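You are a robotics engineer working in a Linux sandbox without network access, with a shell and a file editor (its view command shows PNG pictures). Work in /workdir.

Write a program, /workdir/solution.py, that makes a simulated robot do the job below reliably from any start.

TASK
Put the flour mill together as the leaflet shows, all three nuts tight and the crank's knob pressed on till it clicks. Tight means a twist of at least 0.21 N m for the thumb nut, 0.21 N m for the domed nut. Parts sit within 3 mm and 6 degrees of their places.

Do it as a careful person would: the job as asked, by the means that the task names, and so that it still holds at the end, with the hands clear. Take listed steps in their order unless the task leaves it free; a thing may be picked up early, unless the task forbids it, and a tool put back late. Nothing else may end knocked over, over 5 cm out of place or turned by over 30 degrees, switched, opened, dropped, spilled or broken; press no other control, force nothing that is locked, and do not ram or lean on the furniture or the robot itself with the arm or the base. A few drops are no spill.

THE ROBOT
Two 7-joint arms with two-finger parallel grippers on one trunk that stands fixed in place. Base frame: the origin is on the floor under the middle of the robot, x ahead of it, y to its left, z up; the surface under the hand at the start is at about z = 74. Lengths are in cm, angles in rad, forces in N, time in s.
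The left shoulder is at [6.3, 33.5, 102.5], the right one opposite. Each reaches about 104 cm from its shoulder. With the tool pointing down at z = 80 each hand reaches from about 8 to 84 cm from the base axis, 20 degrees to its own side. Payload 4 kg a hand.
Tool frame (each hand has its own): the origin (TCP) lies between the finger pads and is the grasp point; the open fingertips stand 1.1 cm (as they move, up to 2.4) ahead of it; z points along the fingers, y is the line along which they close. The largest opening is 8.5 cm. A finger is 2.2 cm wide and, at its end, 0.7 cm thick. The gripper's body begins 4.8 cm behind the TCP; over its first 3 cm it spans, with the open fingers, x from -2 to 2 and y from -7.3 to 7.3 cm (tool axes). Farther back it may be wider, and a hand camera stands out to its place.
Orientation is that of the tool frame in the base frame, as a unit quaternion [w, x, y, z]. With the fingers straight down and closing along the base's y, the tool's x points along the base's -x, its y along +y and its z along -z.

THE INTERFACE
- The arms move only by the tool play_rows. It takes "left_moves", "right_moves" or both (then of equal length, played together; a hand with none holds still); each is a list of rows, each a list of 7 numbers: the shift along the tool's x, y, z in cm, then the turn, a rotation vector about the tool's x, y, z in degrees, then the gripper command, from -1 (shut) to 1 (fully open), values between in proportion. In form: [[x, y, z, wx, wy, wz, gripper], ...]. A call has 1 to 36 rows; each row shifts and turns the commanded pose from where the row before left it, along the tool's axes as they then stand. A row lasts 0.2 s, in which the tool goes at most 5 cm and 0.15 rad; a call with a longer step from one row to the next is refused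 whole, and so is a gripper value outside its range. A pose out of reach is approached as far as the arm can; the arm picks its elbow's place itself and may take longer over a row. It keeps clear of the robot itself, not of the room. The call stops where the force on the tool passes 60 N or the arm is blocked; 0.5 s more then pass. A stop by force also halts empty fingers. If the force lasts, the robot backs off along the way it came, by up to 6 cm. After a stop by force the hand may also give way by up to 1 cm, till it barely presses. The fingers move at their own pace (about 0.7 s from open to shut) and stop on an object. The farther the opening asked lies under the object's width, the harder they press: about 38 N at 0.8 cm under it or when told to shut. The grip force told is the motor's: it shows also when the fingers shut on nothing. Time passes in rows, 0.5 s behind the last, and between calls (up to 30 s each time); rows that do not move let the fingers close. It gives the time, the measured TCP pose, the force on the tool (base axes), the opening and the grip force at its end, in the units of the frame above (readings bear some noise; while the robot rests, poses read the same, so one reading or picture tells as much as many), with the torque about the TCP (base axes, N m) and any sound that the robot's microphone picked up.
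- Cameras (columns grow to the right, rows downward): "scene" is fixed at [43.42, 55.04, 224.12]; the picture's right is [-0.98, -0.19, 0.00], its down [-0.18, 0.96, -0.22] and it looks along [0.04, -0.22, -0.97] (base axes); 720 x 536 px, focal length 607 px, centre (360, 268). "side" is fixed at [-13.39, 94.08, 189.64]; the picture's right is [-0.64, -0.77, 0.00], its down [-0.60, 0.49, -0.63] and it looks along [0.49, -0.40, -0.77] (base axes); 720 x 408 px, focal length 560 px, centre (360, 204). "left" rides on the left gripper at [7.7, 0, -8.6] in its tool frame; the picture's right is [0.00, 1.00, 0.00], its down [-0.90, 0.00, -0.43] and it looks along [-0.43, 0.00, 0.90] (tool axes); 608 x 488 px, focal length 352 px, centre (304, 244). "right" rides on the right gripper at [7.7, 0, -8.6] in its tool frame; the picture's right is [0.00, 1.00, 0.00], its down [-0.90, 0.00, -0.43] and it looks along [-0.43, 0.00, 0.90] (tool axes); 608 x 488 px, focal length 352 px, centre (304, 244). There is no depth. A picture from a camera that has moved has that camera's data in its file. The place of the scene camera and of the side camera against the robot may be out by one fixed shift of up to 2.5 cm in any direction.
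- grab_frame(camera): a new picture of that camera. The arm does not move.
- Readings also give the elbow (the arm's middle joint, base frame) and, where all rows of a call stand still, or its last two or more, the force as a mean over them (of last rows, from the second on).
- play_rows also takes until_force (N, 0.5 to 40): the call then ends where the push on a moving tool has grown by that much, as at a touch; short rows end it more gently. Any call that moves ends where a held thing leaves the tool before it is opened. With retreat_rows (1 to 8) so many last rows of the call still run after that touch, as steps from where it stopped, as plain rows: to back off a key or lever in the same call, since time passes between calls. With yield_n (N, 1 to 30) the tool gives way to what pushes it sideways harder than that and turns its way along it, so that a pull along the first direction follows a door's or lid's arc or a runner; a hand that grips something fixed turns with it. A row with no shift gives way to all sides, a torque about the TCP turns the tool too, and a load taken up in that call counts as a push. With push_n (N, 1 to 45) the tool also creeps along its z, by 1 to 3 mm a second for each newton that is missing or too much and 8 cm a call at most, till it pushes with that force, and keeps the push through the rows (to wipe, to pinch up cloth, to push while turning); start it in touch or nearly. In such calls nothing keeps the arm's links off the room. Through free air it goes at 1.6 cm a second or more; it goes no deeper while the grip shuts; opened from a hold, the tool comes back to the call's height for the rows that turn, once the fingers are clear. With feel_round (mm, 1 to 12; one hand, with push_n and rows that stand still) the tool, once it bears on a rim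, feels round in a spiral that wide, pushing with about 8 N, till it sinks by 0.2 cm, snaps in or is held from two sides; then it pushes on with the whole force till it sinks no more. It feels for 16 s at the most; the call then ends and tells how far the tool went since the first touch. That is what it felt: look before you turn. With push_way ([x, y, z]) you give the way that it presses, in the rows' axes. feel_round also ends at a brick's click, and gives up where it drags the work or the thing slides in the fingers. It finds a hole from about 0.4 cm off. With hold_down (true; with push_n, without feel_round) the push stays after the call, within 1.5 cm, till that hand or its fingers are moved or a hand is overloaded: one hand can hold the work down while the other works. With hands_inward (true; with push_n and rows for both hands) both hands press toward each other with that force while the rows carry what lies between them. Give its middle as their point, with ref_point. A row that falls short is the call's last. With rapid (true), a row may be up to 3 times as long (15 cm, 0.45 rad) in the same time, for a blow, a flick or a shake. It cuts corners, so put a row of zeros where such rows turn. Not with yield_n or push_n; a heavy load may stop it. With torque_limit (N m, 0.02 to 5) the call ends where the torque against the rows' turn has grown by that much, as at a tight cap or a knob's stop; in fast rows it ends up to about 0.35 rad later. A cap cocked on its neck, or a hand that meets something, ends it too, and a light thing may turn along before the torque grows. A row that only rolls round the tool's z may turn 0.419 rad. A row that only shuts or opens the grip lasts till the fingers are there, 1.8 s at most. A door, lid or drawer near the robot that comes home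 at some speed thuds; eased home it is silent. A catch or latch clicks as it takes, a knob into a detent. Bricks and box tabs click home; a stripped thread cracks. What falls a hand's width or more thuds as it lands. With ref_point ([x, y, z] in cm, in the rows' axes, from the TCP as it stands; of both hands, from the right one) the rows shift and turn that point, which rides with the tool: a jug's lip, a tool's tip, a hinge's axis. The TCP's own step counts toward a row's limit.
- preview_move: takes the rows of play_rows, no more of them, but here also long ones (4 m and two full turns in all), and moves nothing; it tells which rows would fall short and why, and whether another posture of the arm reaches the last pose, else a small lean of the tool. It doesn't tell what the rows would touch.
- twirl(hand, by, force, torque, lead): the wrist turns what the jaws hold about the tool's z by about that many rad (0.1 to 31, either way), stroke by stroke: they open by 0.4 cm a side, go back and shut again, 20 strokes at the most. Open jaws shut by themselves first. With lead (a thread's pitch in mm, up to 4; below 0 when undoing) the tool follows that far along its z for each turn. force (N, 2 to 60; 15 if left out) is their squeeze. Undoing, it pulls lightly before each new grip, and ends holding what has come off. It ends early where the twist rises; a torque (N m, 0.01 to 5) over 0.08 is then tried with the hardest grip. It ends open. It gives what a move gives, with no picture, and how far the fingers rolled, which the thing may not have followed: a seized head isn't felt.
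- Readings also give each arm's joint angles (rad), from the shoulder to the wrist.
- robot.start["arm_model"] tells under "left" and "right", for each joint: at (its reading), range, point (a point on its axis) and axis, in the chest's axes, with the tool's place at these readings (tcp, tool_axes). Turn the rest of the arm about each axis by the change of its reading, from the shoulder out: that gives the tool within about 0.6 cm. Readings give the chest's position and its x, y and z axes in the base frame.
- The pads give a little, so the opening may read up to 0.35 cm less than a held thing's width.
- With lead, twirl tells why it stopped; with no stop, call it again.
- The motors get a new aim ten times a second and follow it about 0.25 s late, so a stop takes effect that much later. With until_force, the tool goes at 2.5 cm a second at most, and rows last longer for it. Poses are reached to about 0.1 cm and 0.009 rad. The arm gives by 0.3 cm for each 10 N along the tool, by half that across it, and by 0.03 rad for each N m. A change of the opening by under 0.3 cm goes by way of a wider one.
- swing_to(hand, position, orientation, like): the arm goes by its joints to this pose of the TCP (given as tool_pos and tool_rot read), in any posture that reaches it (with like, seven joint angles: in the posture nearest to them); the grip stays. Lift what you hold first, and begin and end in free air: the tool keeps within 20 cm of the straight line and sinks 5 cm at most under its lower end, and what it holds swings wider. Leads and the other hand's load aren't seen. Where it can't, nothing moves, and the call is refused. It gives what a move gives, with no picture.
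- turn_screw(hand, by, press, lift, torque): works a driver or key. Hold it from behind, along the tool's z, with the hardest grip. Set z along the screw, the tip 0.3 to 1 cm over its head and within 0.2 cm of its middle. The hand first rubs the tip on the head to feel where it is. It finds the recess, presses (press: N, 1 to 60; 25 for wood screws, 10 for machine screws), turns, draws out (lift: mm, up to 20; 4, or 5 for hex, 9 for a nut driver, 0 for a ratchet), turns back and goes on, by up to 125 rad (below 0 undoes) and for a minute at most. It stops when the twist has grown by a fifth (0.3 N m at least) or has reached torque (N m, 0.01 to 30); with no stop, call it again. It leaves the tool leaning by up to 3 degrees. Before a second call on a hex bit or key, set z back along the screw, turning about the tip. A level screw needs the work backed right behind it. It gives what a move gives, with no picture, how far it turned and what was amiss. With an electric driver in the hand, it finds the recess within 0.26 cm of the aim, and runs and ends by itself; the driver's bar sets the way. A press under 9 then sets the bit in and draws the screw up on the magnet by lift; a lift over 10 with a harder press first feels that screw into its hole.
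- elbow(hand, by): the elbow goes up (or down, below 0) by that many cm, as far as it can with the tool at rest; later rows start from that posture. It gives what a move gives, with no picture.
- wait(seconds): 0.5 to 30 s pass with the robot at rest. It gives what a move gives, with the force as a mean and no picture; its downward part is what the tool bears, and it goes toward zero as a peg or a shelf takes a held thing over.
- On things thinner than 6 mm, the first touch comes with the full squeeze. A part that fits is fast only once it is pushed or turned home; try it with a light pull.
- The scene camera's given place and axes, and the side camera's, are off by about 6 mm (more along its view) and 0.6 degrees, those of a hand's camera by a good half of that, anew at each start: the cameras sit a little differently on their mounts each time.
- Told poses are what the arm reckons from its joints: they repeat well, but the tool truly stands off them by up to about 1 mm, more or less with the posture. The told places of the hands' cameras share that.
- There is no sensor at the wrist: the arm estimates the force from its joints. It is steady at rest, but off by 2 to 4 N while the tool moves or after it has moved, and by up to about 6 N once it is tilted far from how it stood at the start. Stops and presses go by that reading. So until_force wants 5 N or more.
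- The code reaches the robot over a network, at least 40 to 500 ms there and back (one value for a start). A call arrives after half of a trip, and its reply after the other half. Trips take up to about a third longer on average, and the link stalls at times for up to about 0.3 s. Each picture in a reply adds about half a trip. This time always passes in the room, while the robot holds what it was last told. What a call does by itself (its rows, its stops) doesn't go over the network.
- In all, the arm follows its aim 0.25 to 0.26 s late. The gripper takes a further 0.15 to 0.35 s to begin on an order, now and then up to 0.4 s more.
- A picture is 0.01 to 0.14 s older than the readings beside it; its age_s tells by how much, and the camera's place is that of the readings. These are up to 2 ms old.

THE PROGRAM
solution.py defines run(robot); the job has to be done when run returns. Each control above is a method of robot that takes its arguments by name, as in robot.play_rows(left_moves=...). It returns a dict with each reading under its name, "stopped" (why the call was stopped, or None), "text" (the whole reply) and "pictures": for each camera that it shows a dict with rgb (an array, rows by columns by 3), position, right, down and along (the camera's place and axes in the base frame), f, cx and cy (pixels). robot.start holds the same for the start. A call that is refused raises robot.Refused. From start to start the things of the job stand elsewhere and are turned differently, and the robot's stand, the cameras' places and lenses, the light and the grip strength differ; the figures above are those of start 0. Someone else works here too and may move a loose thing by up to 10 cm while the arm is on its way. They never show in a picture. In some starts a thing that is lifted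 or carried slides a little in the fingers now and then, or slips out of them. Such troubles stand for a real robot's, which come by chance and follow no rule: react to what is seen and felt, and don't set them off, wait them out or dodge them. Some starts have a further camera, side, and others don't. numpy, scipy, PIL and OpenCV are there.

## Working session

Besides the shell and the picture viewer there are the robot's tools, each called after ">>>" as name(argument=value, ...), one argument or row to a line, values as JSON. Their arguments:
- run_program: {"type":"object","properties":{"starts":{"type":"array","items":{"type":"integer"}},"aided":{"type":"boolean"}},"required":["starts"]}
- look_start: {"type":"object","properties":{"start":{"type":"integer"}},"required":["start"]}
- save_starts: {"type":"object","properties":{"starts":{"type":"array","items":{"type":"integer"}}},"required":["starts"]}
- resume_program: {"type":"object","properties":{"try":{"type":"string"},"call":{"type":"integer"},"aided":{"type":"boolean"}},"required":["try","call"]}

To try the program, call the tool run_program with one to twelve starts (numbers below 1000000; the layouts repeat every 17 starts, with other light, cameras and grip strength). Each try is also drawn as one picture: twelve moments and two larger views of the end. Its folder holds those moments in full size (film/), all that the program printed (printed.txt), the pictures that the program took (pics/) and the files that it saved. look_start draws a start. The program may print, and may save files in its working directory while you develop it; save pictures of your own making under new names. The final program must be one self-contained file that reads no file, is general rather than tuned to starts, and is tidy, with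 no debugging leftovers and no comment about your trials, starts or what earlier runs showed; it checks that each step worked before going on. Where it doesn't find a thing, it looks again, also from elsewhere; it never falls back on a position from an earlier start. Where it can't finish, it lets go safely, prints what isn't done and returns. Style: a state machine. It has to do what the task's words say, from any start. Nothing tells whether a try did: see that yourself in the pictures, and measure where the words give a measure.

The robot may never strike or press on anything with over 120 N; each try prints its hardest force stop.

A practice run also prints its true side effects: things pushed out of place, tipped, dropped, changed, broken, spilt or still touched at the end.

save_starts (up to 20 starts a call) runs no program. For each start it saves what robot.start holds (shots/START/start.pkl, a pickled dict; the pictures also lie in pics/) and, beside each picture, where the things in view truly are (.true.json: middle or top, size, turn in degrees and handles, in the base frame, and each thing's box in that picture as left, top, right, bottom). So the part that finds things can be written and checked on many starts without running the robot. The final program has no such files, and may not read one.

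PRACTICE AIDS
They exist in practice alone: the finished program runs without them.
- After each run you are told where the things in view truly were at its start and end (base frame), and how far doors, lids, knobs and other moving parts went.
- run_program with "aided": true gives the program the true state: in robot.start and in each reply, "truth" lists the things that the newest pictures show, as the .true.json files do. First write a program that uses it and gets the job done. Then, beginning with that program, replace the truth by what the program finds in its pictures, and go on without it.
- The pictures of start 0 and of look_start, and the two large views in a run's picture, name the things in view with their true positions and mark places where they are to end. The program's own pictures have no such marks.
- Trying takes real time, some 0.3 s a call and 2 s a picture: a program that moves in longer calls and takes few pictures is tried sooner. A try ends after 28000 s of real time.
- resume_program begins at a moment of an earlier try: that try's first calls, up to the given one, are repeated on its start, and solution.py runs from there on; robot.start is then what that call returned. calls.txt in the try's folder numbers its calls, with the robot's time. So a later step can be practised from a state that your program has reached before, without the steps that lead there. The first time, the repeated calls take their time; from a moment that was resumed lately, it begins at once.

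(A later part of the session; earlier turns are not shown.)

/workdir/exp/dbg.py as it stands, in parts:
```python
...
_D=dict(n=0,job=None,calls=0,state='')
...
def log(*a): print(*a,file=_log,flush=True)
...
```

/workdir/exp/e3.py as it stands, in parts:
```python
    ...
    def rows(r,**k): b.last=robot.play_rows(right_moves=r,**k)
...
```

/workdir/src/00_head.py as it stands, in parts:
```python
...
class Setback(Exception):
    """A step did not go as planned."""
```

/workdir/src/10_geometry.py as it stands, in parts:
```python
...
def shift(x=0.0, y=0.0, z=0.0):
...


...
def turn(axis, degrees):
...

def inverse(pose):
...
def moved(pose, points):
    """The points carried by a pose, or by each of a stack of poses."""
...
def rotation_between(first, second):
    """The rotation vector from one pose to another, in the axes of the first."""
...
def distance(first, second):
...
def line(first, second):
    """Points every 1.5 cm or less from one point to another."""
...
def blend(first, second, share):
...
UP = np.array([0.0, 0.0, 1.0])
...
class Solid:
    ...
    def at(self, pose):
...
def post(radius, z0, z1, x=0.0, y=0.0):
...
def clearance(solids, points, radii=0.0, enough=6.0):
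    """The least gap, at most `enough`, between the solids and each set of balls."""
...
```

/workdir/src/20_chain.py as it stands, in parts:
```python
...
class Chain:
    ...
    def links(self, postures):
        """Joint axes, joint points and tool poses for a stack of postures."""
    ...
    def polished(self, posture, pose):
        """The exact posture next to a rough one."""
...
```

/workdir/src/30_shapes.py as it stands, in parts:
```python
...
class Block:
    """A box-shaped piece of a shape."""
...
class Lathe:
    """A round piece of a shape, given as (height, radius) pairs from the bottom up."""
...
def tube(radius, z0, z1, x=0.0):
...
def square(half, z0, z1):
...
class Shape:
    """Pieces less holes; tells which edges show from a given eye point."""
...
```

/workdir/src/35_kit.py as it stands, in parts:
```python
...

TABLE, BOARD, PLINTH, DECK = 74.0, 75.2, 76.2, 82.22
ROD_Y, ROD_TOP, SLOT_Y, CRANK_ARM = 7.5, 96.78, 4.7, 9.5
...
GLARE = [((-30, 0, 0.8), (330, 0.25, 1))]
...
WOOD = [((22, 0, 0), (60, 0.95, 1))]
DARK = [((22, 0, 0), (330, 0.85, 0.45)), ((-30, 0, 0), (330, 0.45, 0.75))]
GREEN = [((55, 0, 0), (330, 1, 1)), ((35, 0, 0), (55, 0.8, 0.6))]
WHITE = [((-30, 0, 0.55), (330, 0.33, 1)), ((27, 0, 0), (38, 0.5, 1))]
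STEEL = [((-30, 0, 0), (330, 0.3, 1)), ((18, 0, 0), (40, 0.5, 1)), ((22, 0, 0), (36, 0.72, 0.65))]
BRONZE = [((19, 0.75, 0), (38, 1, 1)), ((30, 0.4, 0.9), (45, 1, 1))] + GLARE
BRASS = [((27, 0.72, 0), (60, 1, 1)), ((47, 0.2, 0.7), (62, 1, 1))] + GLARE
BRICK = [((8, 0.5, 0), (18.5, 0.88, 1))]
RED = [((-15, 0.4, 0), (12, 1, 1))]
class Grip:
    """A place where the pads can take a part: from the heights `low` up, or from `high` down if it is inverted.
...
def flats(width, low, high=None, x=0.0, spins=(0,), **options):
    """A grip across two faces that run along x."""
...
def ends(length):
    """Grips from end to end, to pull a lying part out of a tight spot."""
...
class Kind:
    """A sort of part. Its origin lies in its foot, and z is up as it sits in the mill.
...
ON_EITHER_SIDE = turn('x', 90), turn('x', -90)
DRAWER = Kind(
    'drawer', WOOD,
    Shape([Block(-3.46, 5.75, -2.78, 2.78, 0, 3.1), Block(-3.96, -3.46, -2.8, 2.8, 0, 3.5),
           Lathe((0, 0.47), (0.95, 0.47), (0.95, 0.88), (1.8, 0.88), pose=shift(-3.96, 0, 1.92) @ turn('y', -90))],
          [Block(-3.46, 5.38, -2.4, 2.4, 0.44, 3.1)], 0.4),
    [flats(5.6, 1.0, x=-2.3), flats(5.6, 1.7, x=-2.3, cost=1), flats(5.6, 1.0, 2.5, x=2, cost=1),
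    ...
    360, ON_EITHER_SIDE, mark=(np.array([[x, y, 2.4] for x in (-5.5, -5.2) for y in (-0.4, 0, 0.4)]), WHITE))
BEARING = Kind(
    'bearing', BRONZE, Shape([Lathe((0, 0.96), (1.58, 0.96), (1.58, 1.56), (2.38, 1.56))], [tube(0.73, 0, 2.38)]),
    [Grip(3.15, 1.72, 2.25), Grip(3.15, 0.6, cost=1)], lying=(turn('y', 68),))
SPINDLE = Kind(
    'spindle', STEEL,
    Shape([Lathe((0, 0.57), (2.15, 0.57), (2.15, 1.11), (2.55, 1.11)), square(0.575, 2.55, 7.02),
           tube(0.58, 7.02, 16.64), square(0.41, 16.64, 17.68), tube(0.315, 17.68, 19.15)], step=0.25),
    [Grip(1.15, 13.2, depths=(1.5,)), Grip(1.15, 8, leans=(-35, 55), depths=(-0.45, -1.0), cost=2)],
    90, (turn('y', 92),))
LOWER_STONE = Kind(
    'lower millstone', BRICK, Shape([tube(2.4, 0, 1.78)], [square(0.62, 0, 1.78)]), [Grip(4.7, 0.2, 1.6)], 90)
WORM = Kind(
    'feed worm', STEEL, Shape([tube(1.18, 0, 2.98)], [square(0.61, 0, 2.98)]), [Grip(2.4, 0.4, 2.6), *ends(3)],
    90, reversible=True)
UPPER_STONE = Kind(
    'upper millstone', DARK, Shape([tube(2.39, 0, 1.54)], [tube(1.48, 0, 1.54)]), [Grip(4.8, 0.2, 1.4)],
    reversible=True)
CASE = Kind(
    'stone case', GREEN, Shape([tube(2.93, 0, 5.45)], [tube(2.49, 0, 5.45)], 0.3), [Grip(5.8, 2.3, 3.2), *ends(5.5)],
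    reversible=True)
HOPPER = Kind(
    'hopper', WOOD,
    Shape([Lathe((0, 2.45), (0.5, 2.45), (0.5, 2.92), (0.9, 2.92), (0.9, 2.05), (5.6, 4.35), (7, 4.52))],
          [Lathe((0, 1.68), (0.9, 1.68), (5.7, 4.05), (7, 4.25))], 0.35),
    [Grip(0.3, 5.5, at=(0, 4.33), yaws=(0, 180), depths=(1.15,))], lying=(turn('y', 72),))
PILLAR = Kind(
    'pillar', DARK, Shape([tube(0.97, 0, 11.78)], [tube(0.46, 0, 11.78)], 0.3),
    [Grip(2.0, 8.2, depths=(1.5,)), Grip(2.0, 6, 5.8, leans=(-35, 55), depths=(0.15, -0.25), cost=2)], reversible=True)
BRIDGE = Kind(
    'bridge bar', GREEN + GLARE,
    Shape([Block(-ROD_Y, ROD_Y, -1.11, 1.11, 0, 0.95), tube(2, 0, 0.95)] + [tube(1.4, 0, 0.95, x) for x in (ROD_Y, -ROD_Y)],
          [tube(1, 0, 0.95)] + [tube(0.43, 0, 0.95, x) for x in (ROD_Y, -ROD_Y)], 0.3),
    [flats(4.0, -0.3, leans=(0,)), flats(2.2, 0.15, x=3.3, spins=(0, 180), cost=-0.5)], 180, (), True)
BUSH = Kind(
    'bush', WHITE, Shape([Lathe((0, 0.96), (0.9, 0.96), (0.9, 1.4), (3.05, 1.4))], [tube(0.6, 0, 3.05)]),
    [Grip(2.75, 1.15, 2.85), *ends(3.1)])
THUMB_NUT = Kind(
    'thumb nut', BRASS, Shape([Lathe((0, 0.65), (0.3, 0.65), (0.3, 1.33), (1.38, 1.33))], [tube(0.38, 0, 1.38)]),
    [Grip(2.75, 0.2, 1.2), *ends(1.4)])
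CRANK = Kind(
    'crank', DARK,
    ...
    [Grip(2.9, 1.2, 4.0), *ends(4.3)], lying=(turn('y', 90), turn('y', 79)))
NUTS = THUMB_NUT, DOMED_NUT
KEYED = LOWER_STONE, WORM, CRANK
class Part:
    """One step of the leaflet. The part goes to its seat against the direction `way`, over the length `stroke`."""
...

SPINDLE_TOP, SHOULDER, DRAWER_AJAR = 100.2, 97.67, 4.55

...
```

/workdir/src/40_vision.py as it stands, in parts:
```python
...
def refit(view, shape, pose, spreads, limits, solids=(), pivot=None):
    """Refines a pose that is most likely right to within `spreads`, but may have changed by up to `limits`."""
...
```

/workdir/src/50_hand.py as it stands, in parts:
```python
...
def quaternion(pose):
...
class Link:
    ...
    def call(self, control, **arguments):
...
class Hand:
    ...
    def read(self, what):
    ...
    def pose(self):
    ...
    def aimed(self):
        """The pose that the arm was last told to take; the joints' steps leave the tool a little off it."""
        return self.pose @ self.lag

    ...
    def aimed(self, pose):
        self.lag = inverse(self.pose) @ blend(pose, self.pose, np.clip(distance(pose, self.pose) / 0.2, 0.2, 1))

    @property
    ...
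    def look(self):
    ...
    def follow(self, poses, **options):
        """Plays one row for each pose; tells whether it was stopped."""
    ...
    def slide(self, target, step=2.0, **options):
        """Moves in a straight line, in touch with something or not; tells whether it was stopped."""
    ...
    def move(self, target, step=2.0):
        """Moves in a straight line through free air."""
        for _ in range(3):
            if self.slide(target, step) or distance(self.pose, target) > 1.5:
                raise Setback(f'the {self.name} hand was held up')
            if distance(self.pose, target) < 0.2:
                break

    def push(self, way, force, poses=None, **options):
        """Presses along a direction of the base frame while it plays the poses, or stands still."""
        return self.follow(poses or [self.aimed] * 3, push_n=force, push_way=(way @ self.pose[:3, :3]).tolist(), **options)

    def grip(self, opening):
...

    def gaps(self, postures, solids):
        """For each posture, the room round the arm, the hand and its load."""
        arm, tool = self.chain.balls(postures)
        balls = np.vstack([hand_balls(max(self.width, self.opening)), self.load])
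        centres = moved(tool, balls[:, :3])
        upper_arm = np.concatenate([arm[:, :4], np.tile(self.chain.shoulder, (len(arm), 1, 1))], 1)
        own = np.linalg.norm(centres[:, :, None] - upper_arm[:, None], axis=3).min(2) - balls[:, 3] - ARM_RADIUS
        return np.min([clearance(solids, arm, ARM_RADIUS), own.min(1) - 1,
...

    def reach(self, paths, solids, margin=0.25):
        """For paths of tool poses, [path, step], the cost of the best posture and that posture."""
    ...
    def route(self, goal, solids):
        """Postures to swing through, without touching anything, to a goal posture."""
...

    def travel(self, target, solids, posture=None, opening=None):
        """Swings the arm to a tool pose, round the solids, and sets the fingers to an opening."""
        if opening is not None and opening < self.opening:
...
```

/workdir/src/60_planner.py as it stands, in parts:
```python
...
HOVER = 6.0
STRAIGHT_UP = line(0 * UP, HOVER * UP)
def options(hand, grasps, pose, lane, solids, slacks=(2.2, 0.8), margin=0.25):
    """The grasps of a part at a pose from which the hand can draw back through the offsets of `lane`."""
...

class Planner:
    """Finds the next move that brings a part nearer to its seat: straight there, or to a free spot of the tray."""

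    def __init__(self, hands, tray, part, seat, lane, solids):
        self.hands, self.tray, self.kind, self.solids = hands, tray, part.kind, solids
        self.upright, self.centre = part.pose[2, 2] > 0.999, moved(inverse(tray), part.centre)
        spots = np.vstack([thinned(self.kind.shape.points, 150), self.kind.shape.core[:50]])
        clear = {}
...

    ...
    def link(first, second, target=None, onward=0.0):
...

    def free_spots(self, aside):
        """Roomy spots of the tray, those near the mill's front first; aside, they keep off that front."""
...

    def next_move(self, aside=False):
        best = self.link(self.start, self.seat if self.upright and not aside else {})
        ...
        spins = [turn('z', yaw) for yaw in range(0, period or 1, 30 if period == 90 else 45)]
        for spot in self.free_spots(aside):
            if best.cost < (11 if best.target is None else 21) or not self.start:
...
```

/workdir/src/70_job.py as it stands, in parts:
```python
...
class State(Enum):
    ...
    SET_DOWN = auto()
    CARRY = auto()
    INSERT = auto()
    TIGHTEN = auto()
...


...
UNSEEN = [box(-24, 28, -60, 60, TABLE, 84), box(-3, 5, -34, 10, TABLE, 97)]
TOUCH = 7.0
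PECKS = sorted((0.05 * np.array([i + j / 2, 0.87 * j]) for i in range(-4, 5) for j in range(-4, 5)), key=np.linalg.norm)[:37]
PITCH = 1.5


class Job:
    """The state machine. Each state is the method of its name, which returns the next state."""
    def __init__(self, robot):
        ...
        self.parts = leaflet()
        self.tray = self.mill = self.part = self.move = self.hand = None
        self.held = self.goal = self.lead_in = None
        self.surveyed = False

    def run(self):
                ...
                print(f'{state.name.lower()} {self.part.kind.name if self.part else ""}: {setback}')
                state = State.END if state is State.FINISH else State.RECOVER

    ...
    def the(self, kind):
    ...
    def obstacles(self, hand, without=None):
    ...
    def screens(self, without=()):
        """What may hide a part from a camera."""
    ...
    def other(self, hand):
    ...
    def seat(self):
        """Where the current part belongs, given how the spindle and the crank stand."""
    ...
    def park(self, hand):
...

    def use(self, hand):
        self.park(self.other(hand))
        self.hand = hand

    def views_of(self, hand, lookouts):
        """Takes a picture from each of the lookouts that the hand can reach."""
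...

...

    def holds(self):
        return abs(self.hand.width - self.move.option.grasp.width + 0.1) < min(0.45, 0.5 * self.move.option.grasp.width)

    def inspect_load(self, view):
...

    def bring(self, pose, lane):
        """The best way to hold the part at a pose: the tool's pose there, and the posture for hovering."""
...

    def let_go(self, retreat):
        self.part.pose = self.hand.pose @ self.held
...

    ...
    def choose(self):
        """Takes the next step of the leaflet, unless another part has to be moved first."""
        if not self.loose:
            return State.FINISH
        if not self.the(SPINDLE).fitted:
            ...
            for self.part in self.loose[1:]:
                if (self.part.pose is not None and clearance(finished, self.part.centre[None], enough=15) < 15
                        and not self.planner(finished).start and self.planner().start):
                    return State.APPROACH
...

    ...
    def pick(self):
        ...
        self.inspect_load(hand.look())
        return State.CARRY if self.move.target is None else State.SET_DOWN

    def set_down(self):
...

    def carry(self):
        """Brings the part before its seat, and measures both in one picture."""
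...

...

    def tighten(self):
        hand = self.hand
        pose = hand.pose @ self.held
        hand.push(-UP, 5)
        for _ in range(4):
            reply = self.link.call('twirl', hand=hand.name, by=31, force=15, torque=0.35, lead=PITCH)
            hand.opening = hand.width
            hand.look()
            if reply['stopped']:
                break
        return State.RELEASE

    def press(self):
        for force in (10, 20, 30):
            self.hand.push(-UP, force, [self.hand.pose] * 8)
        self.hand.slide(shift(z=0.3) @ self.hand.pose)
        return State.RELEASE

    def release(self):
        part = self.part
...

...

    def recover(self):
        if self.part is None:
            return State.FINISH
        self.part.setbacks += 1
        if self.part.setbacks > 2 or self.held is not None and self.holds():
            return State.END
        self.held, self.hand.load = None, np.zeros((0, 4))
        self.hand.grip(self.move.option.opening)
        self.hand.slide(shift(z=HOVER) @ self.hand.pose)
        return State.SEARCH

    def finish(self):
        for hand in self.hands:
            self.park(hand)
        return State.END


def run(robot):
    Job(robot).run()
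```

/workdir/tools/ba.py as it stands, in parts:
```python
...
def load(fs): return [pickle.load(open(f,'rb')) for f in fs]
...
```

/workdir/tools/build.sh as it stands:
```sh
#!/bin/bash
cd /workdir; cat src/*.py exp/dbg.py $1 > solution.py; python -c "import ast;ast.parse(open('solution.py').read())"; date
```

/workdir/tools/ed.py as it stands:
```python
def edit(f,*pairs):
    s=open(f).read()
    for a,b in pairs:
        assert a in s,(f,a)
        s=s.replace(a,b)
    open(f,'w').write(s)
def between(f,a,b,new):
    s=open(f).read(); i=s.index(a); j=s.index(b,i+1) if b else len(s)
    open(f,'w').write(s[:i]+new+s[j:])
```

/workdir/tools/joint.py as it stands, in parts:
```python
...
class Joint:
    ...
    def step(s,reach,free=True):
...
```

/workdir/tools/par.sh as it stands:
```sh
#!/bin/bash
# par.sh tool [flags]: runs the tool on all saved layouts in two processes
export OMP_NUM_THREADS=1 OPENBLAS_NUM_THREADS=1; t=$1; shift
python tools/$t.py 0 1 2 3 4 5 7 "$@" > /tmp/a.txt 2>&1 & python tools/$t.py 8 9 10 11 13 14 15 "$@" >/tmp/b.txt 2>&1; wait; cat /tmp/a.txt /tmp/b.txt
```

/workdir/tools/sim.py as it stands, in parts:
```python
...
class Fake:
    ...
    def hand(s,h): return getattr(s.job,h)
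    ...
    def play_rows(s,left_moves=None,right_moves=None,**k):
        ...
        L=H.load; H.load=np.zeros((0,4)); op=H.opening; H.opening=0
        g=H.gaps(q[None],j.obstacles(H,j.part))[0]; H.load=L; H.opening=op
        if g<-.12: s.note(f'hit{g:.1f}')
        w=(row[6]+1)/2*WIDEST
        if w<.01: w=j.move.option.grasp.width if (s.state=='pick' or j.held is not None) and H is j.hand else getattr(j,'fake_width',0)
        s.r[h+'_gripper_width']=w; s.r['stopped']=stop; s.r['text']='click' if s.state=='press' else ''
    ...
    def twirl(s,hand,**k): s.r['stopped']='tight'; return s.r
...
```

```bash
cd /workdir && cat > /tmp/e.py <<'EOF'
exec(open('tools/ed.py').read())
K='src/35_kit.py'
edit(K,("76.2, 82.22","76.2, 82.2"))
between(K,"BEARING = Kind(","NUTS = THUMB_NUT",'''BEARING = Kind(
    'bearing', BRONZE,
    Shape([Lathe((0, 0.98), (1.6, 0.98), (1.6, 1.54), (2.4, 1.54))], [Lathe((0, 0.63), (2.15, 0.63), (2.4, 0.78))]),
    [Grip(3.1, 1.72, 2.25), Grip(3.1, 0.6, cost=1)], lying=(turn('y', 68),))
SPINDLE = Kind(
    'spindle', STEEL,
    Shape([Lathe((0, 0.59), (2.2, 0.59), (2.2, 1.11), (2.6, 1.11)), square(0.58, 2.6, 7.1),
           tube(0.59, 7.1, 16.62), square(0.405, 16.62, 17.72), tube(0.3, 17.72, 19.2)], step=0.25),
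    [Grip(1.18, 13.2, depths=(1.5,)), Grip(1.18, 8, leans=(-35, 55), depths=(-0.45, -1.0), cost=2)],
    90, (turn('y', 92),))
LOWER_STONE = Kind(
    'lower millstone', BRICK, Shape([tube(2.4, 0, 1.8)], [square(0.63, 0, 1.8)]), [Grip(4.75, 0.2, 1.6)], 90)
WORM = Kind(
    'feed worm', STEEL, Shape([tube(1.13, 0, 3.0)], [square(0.63, 0, 3.0)]), [Grip(2.5, 0.4, 2.6), *ends(3)],
    90, reversible=True)
UPPER_STONE = Kind(
    'upper millstone', DARK, Shape([tube(2.4, 0, 1.5)], [tube(1.48, 0, 1.5)]), [Grip(4.75, 0.2, 1.4)],
    reversible=True)
CASE = Kind(
    'stone case', GREEN, Shape([tube(2.96, 0, 5.4)], [tube(2.5, 0, 5.4)], 0.3), [Grip(5.9, 2.3, 3.2), *ends(5.4)],
    reversible=True)
HOPPER = Kind(
    'hopper', WOOD,
    Shape([Lathe((0, 2.44), (0.65, 2.44), (0.65, 2.9), (1.15, 2.9), (1.15, 2.32), (5.2, 4.51), (7, 4.52))],
          [Lathe((0, 1.7), (1, 1.7), (5.3, 4.22), (7, 4.26))], 0.35),
    [Grip(0.35, 5.5, at=(0, 4.38), yaws=(0, 180), depths=(1.15,))], lying=(turn('y', 70),))
PILLAR = Kind(
    'pillar', DARK, Shape([tube(1, 0, 11.8)], [tube(0.5, 0, 11.8)], 0.3),
    [Grip(2.0, 8.2, depths=(1.5,)), Grip(2.0, 6, 5.8, leans=(-35, 55), depths=(0.15, -0.25), cost=2)], reversible=True)
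BRIDGE = Kind(
    'bridge bar', GREEN + GLARE,
    Shape([Block(-ROD_Y, ROD_Y, -1.11, 1.11, 0, 1), tube(2, 0, 1)] + [tube(1.4, 0, 1, x) for x in (ROD_Y, -ROD_Y)],
          [tube(1.03, 0, 1)] + [tube(0.47, 0, 1, x) for x in (ROD_Y, -ROD_Y)], 0.3),
    [flats(4.0, -0.3, leans=(0,)), flats(2.2, 0.15, x=3.3, spins=(0, 180), cost=-0.5)], 180, (), True)
BUSH = Kind(
    'bush', WHITE,
    Shape([Lathe((0, 0.97), (0.9, 0.97), (0.9, 1.36), (3.1, 1.36))], [Lathe((0, 0.62), (2.85, 0.62), (3.1, 0.79))]),
    [Grip(2.8, 1.15, 2.85), *ends(3.1)])
THUMB_NUT = Kind(
    'thumb nut', BRASS, Shape([Lathe((0, 0.9), (0.33, 0.9), (0.33, 1.33), (1.42, 1.33))], [tube(0.42, 0, 1.42)]),
    [Grip(2.75, 0.2, 1.2), *ends(1.4)])
CRANK = Kind(
    'crank', DARK,
    Shape([Block(0, CRANK_ARM, -0.8, 0.8, 0, 1.2), tube(1.29, 0, 1.2), tube(1.1, 0, 1.2, CRANK_ARM),
           Lathe((1.2, 0.39), (3.25, 0.39), (3.5, 0.25), pose=shift(CRANK_ARM))], [square(0.43, 0, 1.2)], 0.25),
    [flats(1.6, 0.15, x=4.0), flats(1.55, 0.15, x=6.5, cost=1), Grip(2.55, 0.15, 1.0, cost=2.5),
     Grip(0.75, 1.35, at=(CRANK_ARM, 0), yaws=(90, 270), spins=(0,), depths=(0.3, 0), leans=(-35, 55), cost=3)],
    360, ON_EITHER_SIDE)
DOMED_NUT = Kind(
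    'domed nut', STEEL,
    Shape([Lathe((0, 0.93), (0.4, 0.93), (0.4, 1.37), (1.75, 1.37), (2.2, 0.8), (2.4, 0.01))], [tube(0.33, 0, 1.4)]),
    [Grip(2.9, 0.25, 1.95), *ends(2.4)])
KNOB = Kind(
    'knob', RED, Shape([Lathe((0, 1.08), (0.9, 1.08), (2.2, 1.44), (3.2, 1.44), (4.03, 1.0), (4.3, 0.01))]),
    [Grip(2.9, 1.2, 4.0), *ends(4.3)], lying=(turn('y', 90), turn('y', 79)))
CRANK_PIN = Grip(0.75, 0.25, leans=(55, 70, 85), depths=(0.9,))
''')
between(K,"SPINDLE_TOP, SHOULDER","",'''SPINDLE_TOP, DRAWER_AJAR = 100.0, 4.55


def leaflet():
    """The parts in the order in which they go on."""
    return [*(Part(DRAWER, shift(-2.35 - DRAWER_AJAR, y, PLINTH), 12.3, (-1, 0, 0)) for y in (SLOT_Y, -SLOT_Y)),
            Part(BEARING, shift(z=80.6), DECK),
            Part(SPINDLE, shift(z=80.8), 83.0),
            Part(LOWER_STONE, shift(z=83.4), SPINDLE_TOP),
            Part(WORM, shift(z=85.2), SPINDLE_TOP),
            Part(UPPER_STONE, shift(z=85.2), SPINDLE_TOP),
            Part(CASE, shift(z=DECK), SPINDLE_TOP),
            Part(HOPPER, shift(z=86.97), SPINDLE_TOP),
            *(Part(PILLAR, shift(0, y, DECK), ROD_TOP) for y in (ROD_Y, -ROD_Y)),
            Part(BRIDGE, shift(z=94.0) @ turn('z', 90), SPINDLE_TOP),
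            Part(BUSH, shift(z=94.1), SPINDLE_TOP),
            *(Part(THUMB_NUT, shift(0, y, 95.0), ROD_TOP) for y in (ROD_Y, -ROD_Y)),
            Part(CRANK, shift(z=97.42) @ turn('z', -90), SPINDLE_TOP),
            Part(DOMED_NUT, shift(z=98.62), SPINDLE_TOP),
            Part(KNOB, shift(0, -CRANK_ARM, 98.62), 100.92)]
''')
H='src/50_hand.py'
edit(H,("""        self.lag = inverse(self.pose) @ blend(pose, self.pose, np.clip(distance(pose, self.pose) / 0.2, 0.2, 1))
""","""        miss = distance(pose, self.pose)
        self.lag = inverse(self.pose) @ blend(pose, self.pose, 0.2 if miss < 0.15 else float(miss > 1.5))
"""),
("""the joints' steps leave the tool a little off it.""","""a touch or the joints' steps keep the tool off it."""),
("""            if distance(self.pose, target) < 0.2:
                break
""","""            if distance(self.pose, target) < 0.2:
                break
            self.aimed = self.pose
"""),
("""        return self.follow(poses or [self.aimed] * 3, push_n=force, push_way=(way @ self.pose[:3, :3]).tolist(), **options)
""","""        self.follow([self.aimed] * rows, push_n=force, push_way=(way @ self.pose[:3, :3]).tolist())
        self.aimed = self.pose
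"""),
("""force, poses=None, **options):
        \"\"\"Presses along a direction of the base frame while it plays the poses, or stands still.\"\"\"""",
"""force, rows=3):
        \"\"\"Presses along a direction of the base frame for so many rows.\"\"\""""))
between(H,"    def travel(","",'''    def swing(self, posture, pose):
        """Goes by the joints to a pose or, if that is refused, by rows; tells whether the arm took the posture."""
        try:
            stopped = self.link.call('swing_to', hand=self.name, position=(pose[:3, 3] - self.offset).tolist(),
                                     orientation=quaternion(pose), like=posture.tolist())['stopped']
            self.aimed = pose
        except Setback:
            poses = [self.aimed]
            for each in self.chain.links(np.linspace(self.read('joint angles'), posture, 300))[2]:
                if distance(poses[-1], each) > 2 or np.linalg.norm(rotation_between(poses[-1], each)) > 0.08:
                    poses.append(each)
            stopped = self.follow([*poses[1:], pose, pose])
        if stopped or distance(self.pose, pose) > 1:
            raise Setback(f'the {self.name} arm was held up')
        return np.abs(self.read('joint angles') - posture).max() < 0.3

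    def travel(self, target, solids, posture=None, opening=None):
        """Swings the arm to a tool pose, round the solids, and sets the fingers to an opening."""
        if opening is not None and opening < self.opening:
            self.grip(opening)
        if posture is None:
            (cost,), (posture,) = self.reach(target[None, None], solids)
            if np.isinf(cost):
                raise Setback(f'the {self.name} arm does not reach')
        for _ in range(4):
            stops = self.route(self.chain.polished(posture, target), solids)
            if all(self.swing(stop, self.chain.links(stop[None])[2][0]) for stop in stops[:-1]):
                break
        else:
            raise Setback(f'the {self.name} arm does not take the way it should')
        if stops:
            self.swing(stops[-1], target)
        if opening is not None and opening > self.opening:
            self.grip(opening)
''')
J='src/70_job.py'
edit(J,("""        return abs(self.hand.width - self.move.option.grasp.width + 0.1) < min(0.45, 0.5 * self.move.option.grasp.width)
""","""        width = self.move.option.grasp.width
        return max(0.12, width - 0.55) < self.hand.width < width + 0.4
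"""),
("sorted((0.05 * np.array","sorted((0.075 * np.array"))
EOF
python /tmp/e.py; grep -h " w 0\.[01]" runs/*/log.txt | sed -E 's/.* w ([0-9.]+).*/\1/' | sort | uniq -c; time tools/par.sh find1
```

```text
     89 0.0
0 25s  66 63 77 65 57 86 79 87 85 83 75 73 81 77 68 52(0) 62(79)
1 24s  74 73 68 66 68 90 86 87 71 70 74 60 75 71 70 37(0) 66(0)
2 23s  74 74 83 66 58 88 85 82 87 80 78 67 82 81 74 37(0) 78(0)
3 33s  66 57 77 87 61 87 80 77 84 84 66 68 83 68 62 46(0) 68(0)
4 27s  74 73 75 80 60 72 79 89 85 84 81 69 77 75 62 45(0) 72(0)
5 20s  75 73 78 69 70 87 83 88 88 87 82 70 84 79 77 52(0) 80(0)
7 21s  67 64 81 67 60 73 82 83 77 77 64 62 77 75 71 46(0) 70(0)
8 24s  69 69 72 68 62 90 80 65 74 70 73 55 76 76 70 45(0) 67(0)
9 38s  69 67 74 83 68 74 82 87 76 73 69 60 79 76 52 34(0) 48(90)
10 22s  75 73 77 82 67 86 79 90 82 82 77 73 70 34 73 38(0) 80(0)
11 23s  69 67 78 72 60 89 75 88 81 78 80 71 78 77 73 41(0) 73(0)
13 33s  79 73 76 86 60 75 82 90 85 84 79 69 83 82 42 [crank [-1.   0.1  0.9] 10/90] 51(0) 74(0)
14 38s  70 54 77 69 59 89 82 80 85 82 80 68 81 80 73 45(0) 77(0)
15 21s  71 62 69 64 61 88 68 78 79 79 75 60 77 75 70 33(0) 45(90)
real	3m20.097s
user	6m9.479s
sys	0m3.283s
```

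```bash
cd /workdir && time tools/par.sh sim | cut -c1-330
```

```text
Traceback (most recent call last):
  File "/workdir/tools/sim.py", line 57, in <module>
    for s in ARGS: go(*setup(s),s)
                   ~~^^^^^^^^^^^^^
  File "/workdir/tools/sim.py", line 52, in go
    try: state=getattr(j,R.state)()
               ~~~~~~~~~~~~~~~~~~^^
  File "/workdir/src/70_job.py", line 468, in press
    self.hand.push(-UP, force, [self.hand.pose] * 8)
    ~~~~~~~~~~~~~~^^^^^^^^^^^^^^^^^^^^^^^^^^^^^^^^^^
  File "/workdir/src/50_hand.py", line 168, in push
    self.follow([self.aimed] * rows, push_n=force, push_way=(way @ self.pose[:3, :3]).tolist())
                ~~~~~~~~~~~~~^~~~~~
TypeError: can't multiply sequence by non-int of type 'list'
Traceback (most recent call last):
  File "/workdir/tools/sim.py", line 57, in <module>
    for s in ARGS: go(*setup(s),s)
                   ~~^^^^^^^^^^^^^
  File "/workdir/tools/sim.py", line 52, in go
    try: state=getattr(j,R.state)()
               ~~~~~~~~~~~~~~~~~~^^
  File "/workdir/src/70_job.py", line 468, in press
    self.hand.push(-UP, force, [self.hand.pose] * 8)
    ~~~~~~~~~~~~~~^^^^^^^^^^^^^^^^^^^^^^^^^^^^^^^^^^
  File "/workdir/src/50_hand.py", line 168, in push
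    self.follow([self.aimed] * rows, push_n=force, push_way=(way @ self.pose[:3, :3]).tolist())
                ~~~~~~~~~~~~~^~~~~~
TypeError: can't multiply sequence by non-int of type 'list'
real	0m35.548s
user	1m3.041s
sys	0m2.677s
```

```bash
cd /workdir && cat > /tmp/e.py <<'EOF'
exec(open('tools/ed.py').read())
J='src/70_job.py'; H='src/50_hand.py'
edit(H,("""    def gaps(self, postures""","""    def twirl(self, turns, torque, pitch):
        \"\"\"Screws what stands between the fingers on by so many turns, or until it is tight; ends open.\"\"\"
        reply = self.link.call('twirl', hand=self.name, by=2 * np.pi * turns, torque=torque, lead=10 * pitch)
        self.opening, self.aimed = self.width, self.pose
        return reply

    def gaps(self, postures"""))
edit(J,("    CARRY = auto()\n","    STEADY = auto()\n    CARRY = auto()\n"),
("PITCH = 1.5\n","PITCH, TORQUE = 0.15, 0.33\nTWIRL_ROOM = [post(3.5, 98, 104), post(7.3, 103.5, 109), post(10.5, 108.5, 135)]\n"),
("        return State.CARRY if self.move.target is None else State.SET_DOWN\n",
"""        if self.move.target is not None:
            return State.SET_DOWN
        return State.STEADY if part.kind is DOMED_NUT else State.CARRY
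"""),
("self.move = self.hand = None\n        self.held","self.move = self.hand = self.helper = None\n        self.held"),
("""    def use(self, hand):
""","""    def use(self, hand):
        self.dismiss_helper()
"""),
("""    def views_of(self""","""    def dismiss_helper(self):
        helper, self.helper = self.helper, None
        if helper:
            helper.grip(3)
            helper.move(shift(z=3) @ helper.pose)

    def views_of(self"""),
("""    def carry(self):""",'''    def steady(self):
        """Holds the crank by its pin with the other hand, so that the spindle cannot turn with the domed nut."""
        helper, crank = self.other(self.hand), self.the(CRANK)
        pin = shift(CRANK_ARM, 0, 1.2)
        solids = self.solids(crank) + [solid.at(self.mill) for solid in TWIRL_ROOM]
        found = options(helper, CRANK_PIN.grasps, crank.pose @ pin, line(0 * UP, 3 * UP), solids, (2.2,))
        if not found:
            raise Setback('the other hand does not reach the crank')
        self.park(self.hand)
        tool = pin @ found[0].grasp.tool
        helper.travel(shift(z=3) @ crank.pose @ tool, self.obstacles(helper), found[0].posture, found[0].opening)
        self.sight_crank(helper.look())
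        self.helper = helper
        helper.move(crank.pose @ tool, step=0.5)
        helper.grip(0)
        if helper.width < 0.3:
            raise Setback('the other hand missed the crank')
        return State.CARRY

    def carry(self):'''),
("""    def holds(self):""",'''    def sight_crank(self, view):
        """Measures how far the fitted crank has swung round."""
        crank = self.the(CRANK)
        pose, support = refit(view, CRANK.shape, crank.pose, (0.04, 0.04, 0.01, 0.3, 0.3, 2), (0, 0, 0, 0, 0, 20),
                              self.screens([crank]), crank.pose)
        if support > 0.25:
            crank.pose = pose

    def holds(self):'''))
between(J,"    def tighten(self):","    def release(self):",'''    def tighten(self):
        hand = self.hand
        for _ in range(4):
            if hand.twirl(4.9, TORQUE, PITCH)['stopped']:
                break
        return State.RELEASE

    def press(self):
        for force in (12, 22, 35):
            self.hand.push(-UP, force, 10)
            if 'click' in self.link.readings['text']:
                break
        self.hand.slide(shift(z=0.1) @ self.hand.pose)
        return State.RELEASE

''')
between(J,"    def recover(self):","    def finish(self):",'''    def recover(self):
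        """Draws back from a failed step. A part that is still held is set down, and a lost one is sought."""
        part, hand = self.part, self.hand
        if part is None:
            return State.FINISH
        part.setbacks += 1
        if self.held is not None:
            over_seat = np.linalg.norm(np.cross((hand.pose @ self.held)[:3, 3] - self.seat[:3, 3], self.way)) < 1.5
            if over_seat and self.height < part.stroke + 1:
                hand.aimed = hand.pose
                hand.slide(shift(*self.way * (part.stroke + 2 - self.height)) @ hand.pose, 0.4, until_force=15)
            if self.holds() and part.setbacks <= PATIENCE + 2:
                self.dismiss_helper()
                self.move = self.move._replace(target=self.resting_place())
                return State.SET_DOWN
        if part.setbacks > PATIENCE:
            return State.FINISH
        self.held, hand.load = None, np.zeros((0, 4))
        hand.grip(hand.width + 1)
        if hand.pose[2, 3] < 84:
            hand.slide(shift(z=HOVER) @ hand.pose)
        return State.SEARCH

''')
edit(J,("    def let_go(self",'''    def resting_place(self):
        """A free spot of the tray where the hand can set its part down upright."""
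        kind = self.part.kind
        for spot in free_spots(self.tray, kind, self.solids()):
            for yaw in range(0, kind.period or 1, 30):
                pose = self.tray @ shift(*spot[:2], BOARD) @ turn('z', yaw)
                if clearance(self.solids(), moved(pose, kind.shape.points) + 0.7 * UP) > 0.6 and self.ways_to(pose, STRAIGHT_UP):
                    return pose
        raise Setback('there is no room to set it down')

    def let_go(self'''),
("TOUCH = 7.0\n","TOUCH = 7.0\nPATIENCE = 3\n"),
("""        if not self.loose:
            return""","""        if not self.loose or any(part.setbacks > PATIENCE for part in self.loose):
            return"""))
between(J,"    def bring(self","    def resting_place(",'''    def ways_to(self, pose, lane, margin=0.25):
        """The options for holding the part, as it sits in the fingers, at a pose."""
        grasps = [self.move.option.grasp._replace(tool=turn('z', spin) @ inverse(self.held))
                  for spin in range(0, 360, self.part.kind.period or 5)]
        return options(self.hand, grasps, pose, lane, self.solids(), (0.8,), margin)

    def bring(self, pose, lane):
        """The best way to hold the part at a pose: the tool's pose there, and the posture for hovering."""
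        for option in self.ways_to(pose, lane) or self.ways_to(pose, lane, -0.15):
            return pose @ option.grasp.tool, option.posture
        raise Setback('the hand has no room to put it there')

''')
edit(J,("state = State.END if state is State.FINISH else State.RECOVER","state = State.END if state is State.FINISH or self.part and self.part.setbacks > PATIENCE + 3 else State.RECOVER"))
P='src/60_planner.py'
between(P,"    def free_spots(","    def next_move(","")
edit(P,("class Planner:",'''def free_spots(tray, kind, solids, away_from=None):
    """Roomy spots of the tray, those near the mill's front first; away from a place, they keep off that front too."""
    spots = np.array([(x, y, BOARD + 1.3) for x in (-15, -12, -8, -4, 0) for y in range(-38, 39, 2)])
    standing = [solid for solid in solids if solid.pose[2, 3] > BOARD]
    room = clearance(standing, moved(tray, spots)[:, None], enough=3.5 + kind.shape.size / 2)
    merit = room - 0.1 * np.abs(spots[:, 1])
    if away_from is not None:
        merit[(np.abs(spots[:, 1]) < 11 + kind.shape.size / 2)
              | (np.linalg.norm(moved(tray, spots) - away_from, axis=1) < 6)] = -np.inf
    for _ in range(4):
        best = spots[merit.argmax()]
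        merit[np.linalg.norm(spots - best, axis=1) < 7] = -np.inf
        yield best


class Planner:'''),
("self.free_spots(aside)","free_spots(self.tray, self.kind, self.solids, self.centre if aside else None)"),
("moved(inverse(tray), part.centre)\n","part.centre\n"))
edit('tools/sim.py',("getattr(j,'fake_width',0)","(.75 if H is j.helper else 0)"),("g=H.gaps(q[None],j.obstacles(H,j.part))","g=H.gaps(q[None],j.obstacles(H,j.part if H is j.hand else j.the(CRANK)))"))
EOF
python /tmp/e.py; time tools/par.sh sim | cut -c1-330
```

```text
0 35s calls 574 looks 88  hit-0.1:beari:insert hit-0.1:beari:release hit-0.3:thumb:insert hit-0.3:thumb:release
1 33s calls 504 looks 76  hit-0.3:thumb:insert hit-0.3:thumb:release
2 7s calls 40 looks 6  dra:l0 dra:l0 !!carry drawer: the left arm has no clear way
3 44s calls 526 looks 82  hit-0.3:thumb:insert hit-0.3:thumb:release
4 44s calls 545 looks 82  hit-0.3:thumb:insert hit-0.3:thumb:release hit-0.2:thumb:insert hit-0.2:thumb:release
5 35s calls 523 looks 82  hit-0.3:thumb:insert hit-0.3:thumb:release
7 39s calls 579 looks 88  hit-0.1:beari:insert hit-0.1:beari:release hit-0.2:thumb:insert hit-0.2:thumb:release
8 31s calls 591 looks 85  hit-0.1:beari:insert hit-0.1:beari:release hit-0.3:thumb:insert hit-0.3:thumb:release
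9 47s calls 606 looks 88  hit-0.1:beari:insert hit-0.1:beari:release hit-0.3:thumb:insert hit-0.3:thumb:release
10 9s calls 40 looks 6  dra:l0 dra:l0 !!carry drawer: the left arm has no clear way
11 30s calls 532 looks 82  hit-0.1:beari:insert hit-0.1:beari:release hit-0.3:thumb:insert hit-0.3:thumb:release hit-0.2:thumb:insert hit-0.2:thumb:release
13 39s calls 541 looks 82  hit-0.3:thumb:insert hit-0.3:thumb:release
14 46s calls 525 looks 79  hit-0.1:beari:insert hit-0.1:beari:release hit-0.3:thumb:insert hit-0.3:thumb:release
15 36s calls 611 looks 91  hit-0.3:thumb:insert hit-0.3:thumb:release
real	3m59.405s
user	7m46.694s
sys	0m7.976s
```

```bash
cd /workdir && python - <<'EOF'
import pickle
S={s:[round(float(x),1) for x in pickle.load(open(f'shots/{s}/start.pkl','rb'))['left_tool_pos']] for s in (11,14,5,1,3,4)}
print(S)
open('exp/tw.py','w').write('''
_SHORT=%r
_sv=Job.survey
def _survey(self):
    r=_sv(self)
    if any(np.linalg.norm(np.array(self.link.robot.start['left_tool_pos'])-p)<.3 for p in _SHORT):
        for p in self.parts:
            if p.kind in (DRAWER,LOWER_STONE,WORM,UPPER_STONE,CASE,HOPPER): p.fitted=True
    return r
Job.survey=_survey
def _tighten(self):
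    hand=self.hand; pitch=_D.get('pitch',.15); _D['state']='tighten'; log('TIGHTEN',self.part.kind.name)
    def z():
        hand.look(); t=_D.get('truth'); t=t.get('things') if isinstance(t,dict) else t
        t=[x for x in t or [] if x['name']==self.part.kind.name and np.linalg.norm(np.array(x['centre'])[:2]-self.seat[:2,3])<2]
        return (t[0]['centre'][2]+sum(t[0]['foot_top_z']))/3 if t else None
    z0=z(); h0=hand.pose[2,3]; n=0
    for _ in range(9):
        r=hand.twirl(2,TORQUE,pitch); n+=2
        log('   TEXT',[l for l in r['text'].split('\\n') if not l.startswith(('left_','right_','chest','time_s'))],hand.read('moment'))
        z1=z()
        if r['stopped']: break
        if z0 and z1:
            log('   sunk',z0-z1,'turns',n)
            if z0-z1>.25: pitch=_D['pitch']=min((z0-z1)/n,.4)
            hand.slide(shift(z=h0-(z0-z1)-hand.pose[2,3])@hand.pose)
        if self.height<-.25: break
    return State.RELEASE
Job.tighten=_tighten
'''%[S[s] for s in (11,14,5)])
EOF
tools/build.sh exp/tw.py
```

```text
{11: [42.6, 46.0, 111.3], 14: [47.0, 57.7, 105.4], 5: [45.5, 41.0, 109.5], 1: [29.5, 45.6, 107.6], 3: [38.1, 50.8, 113.1], 4: [42.0, 45.6, 109.7]}
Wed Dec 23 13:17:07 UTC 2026
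```

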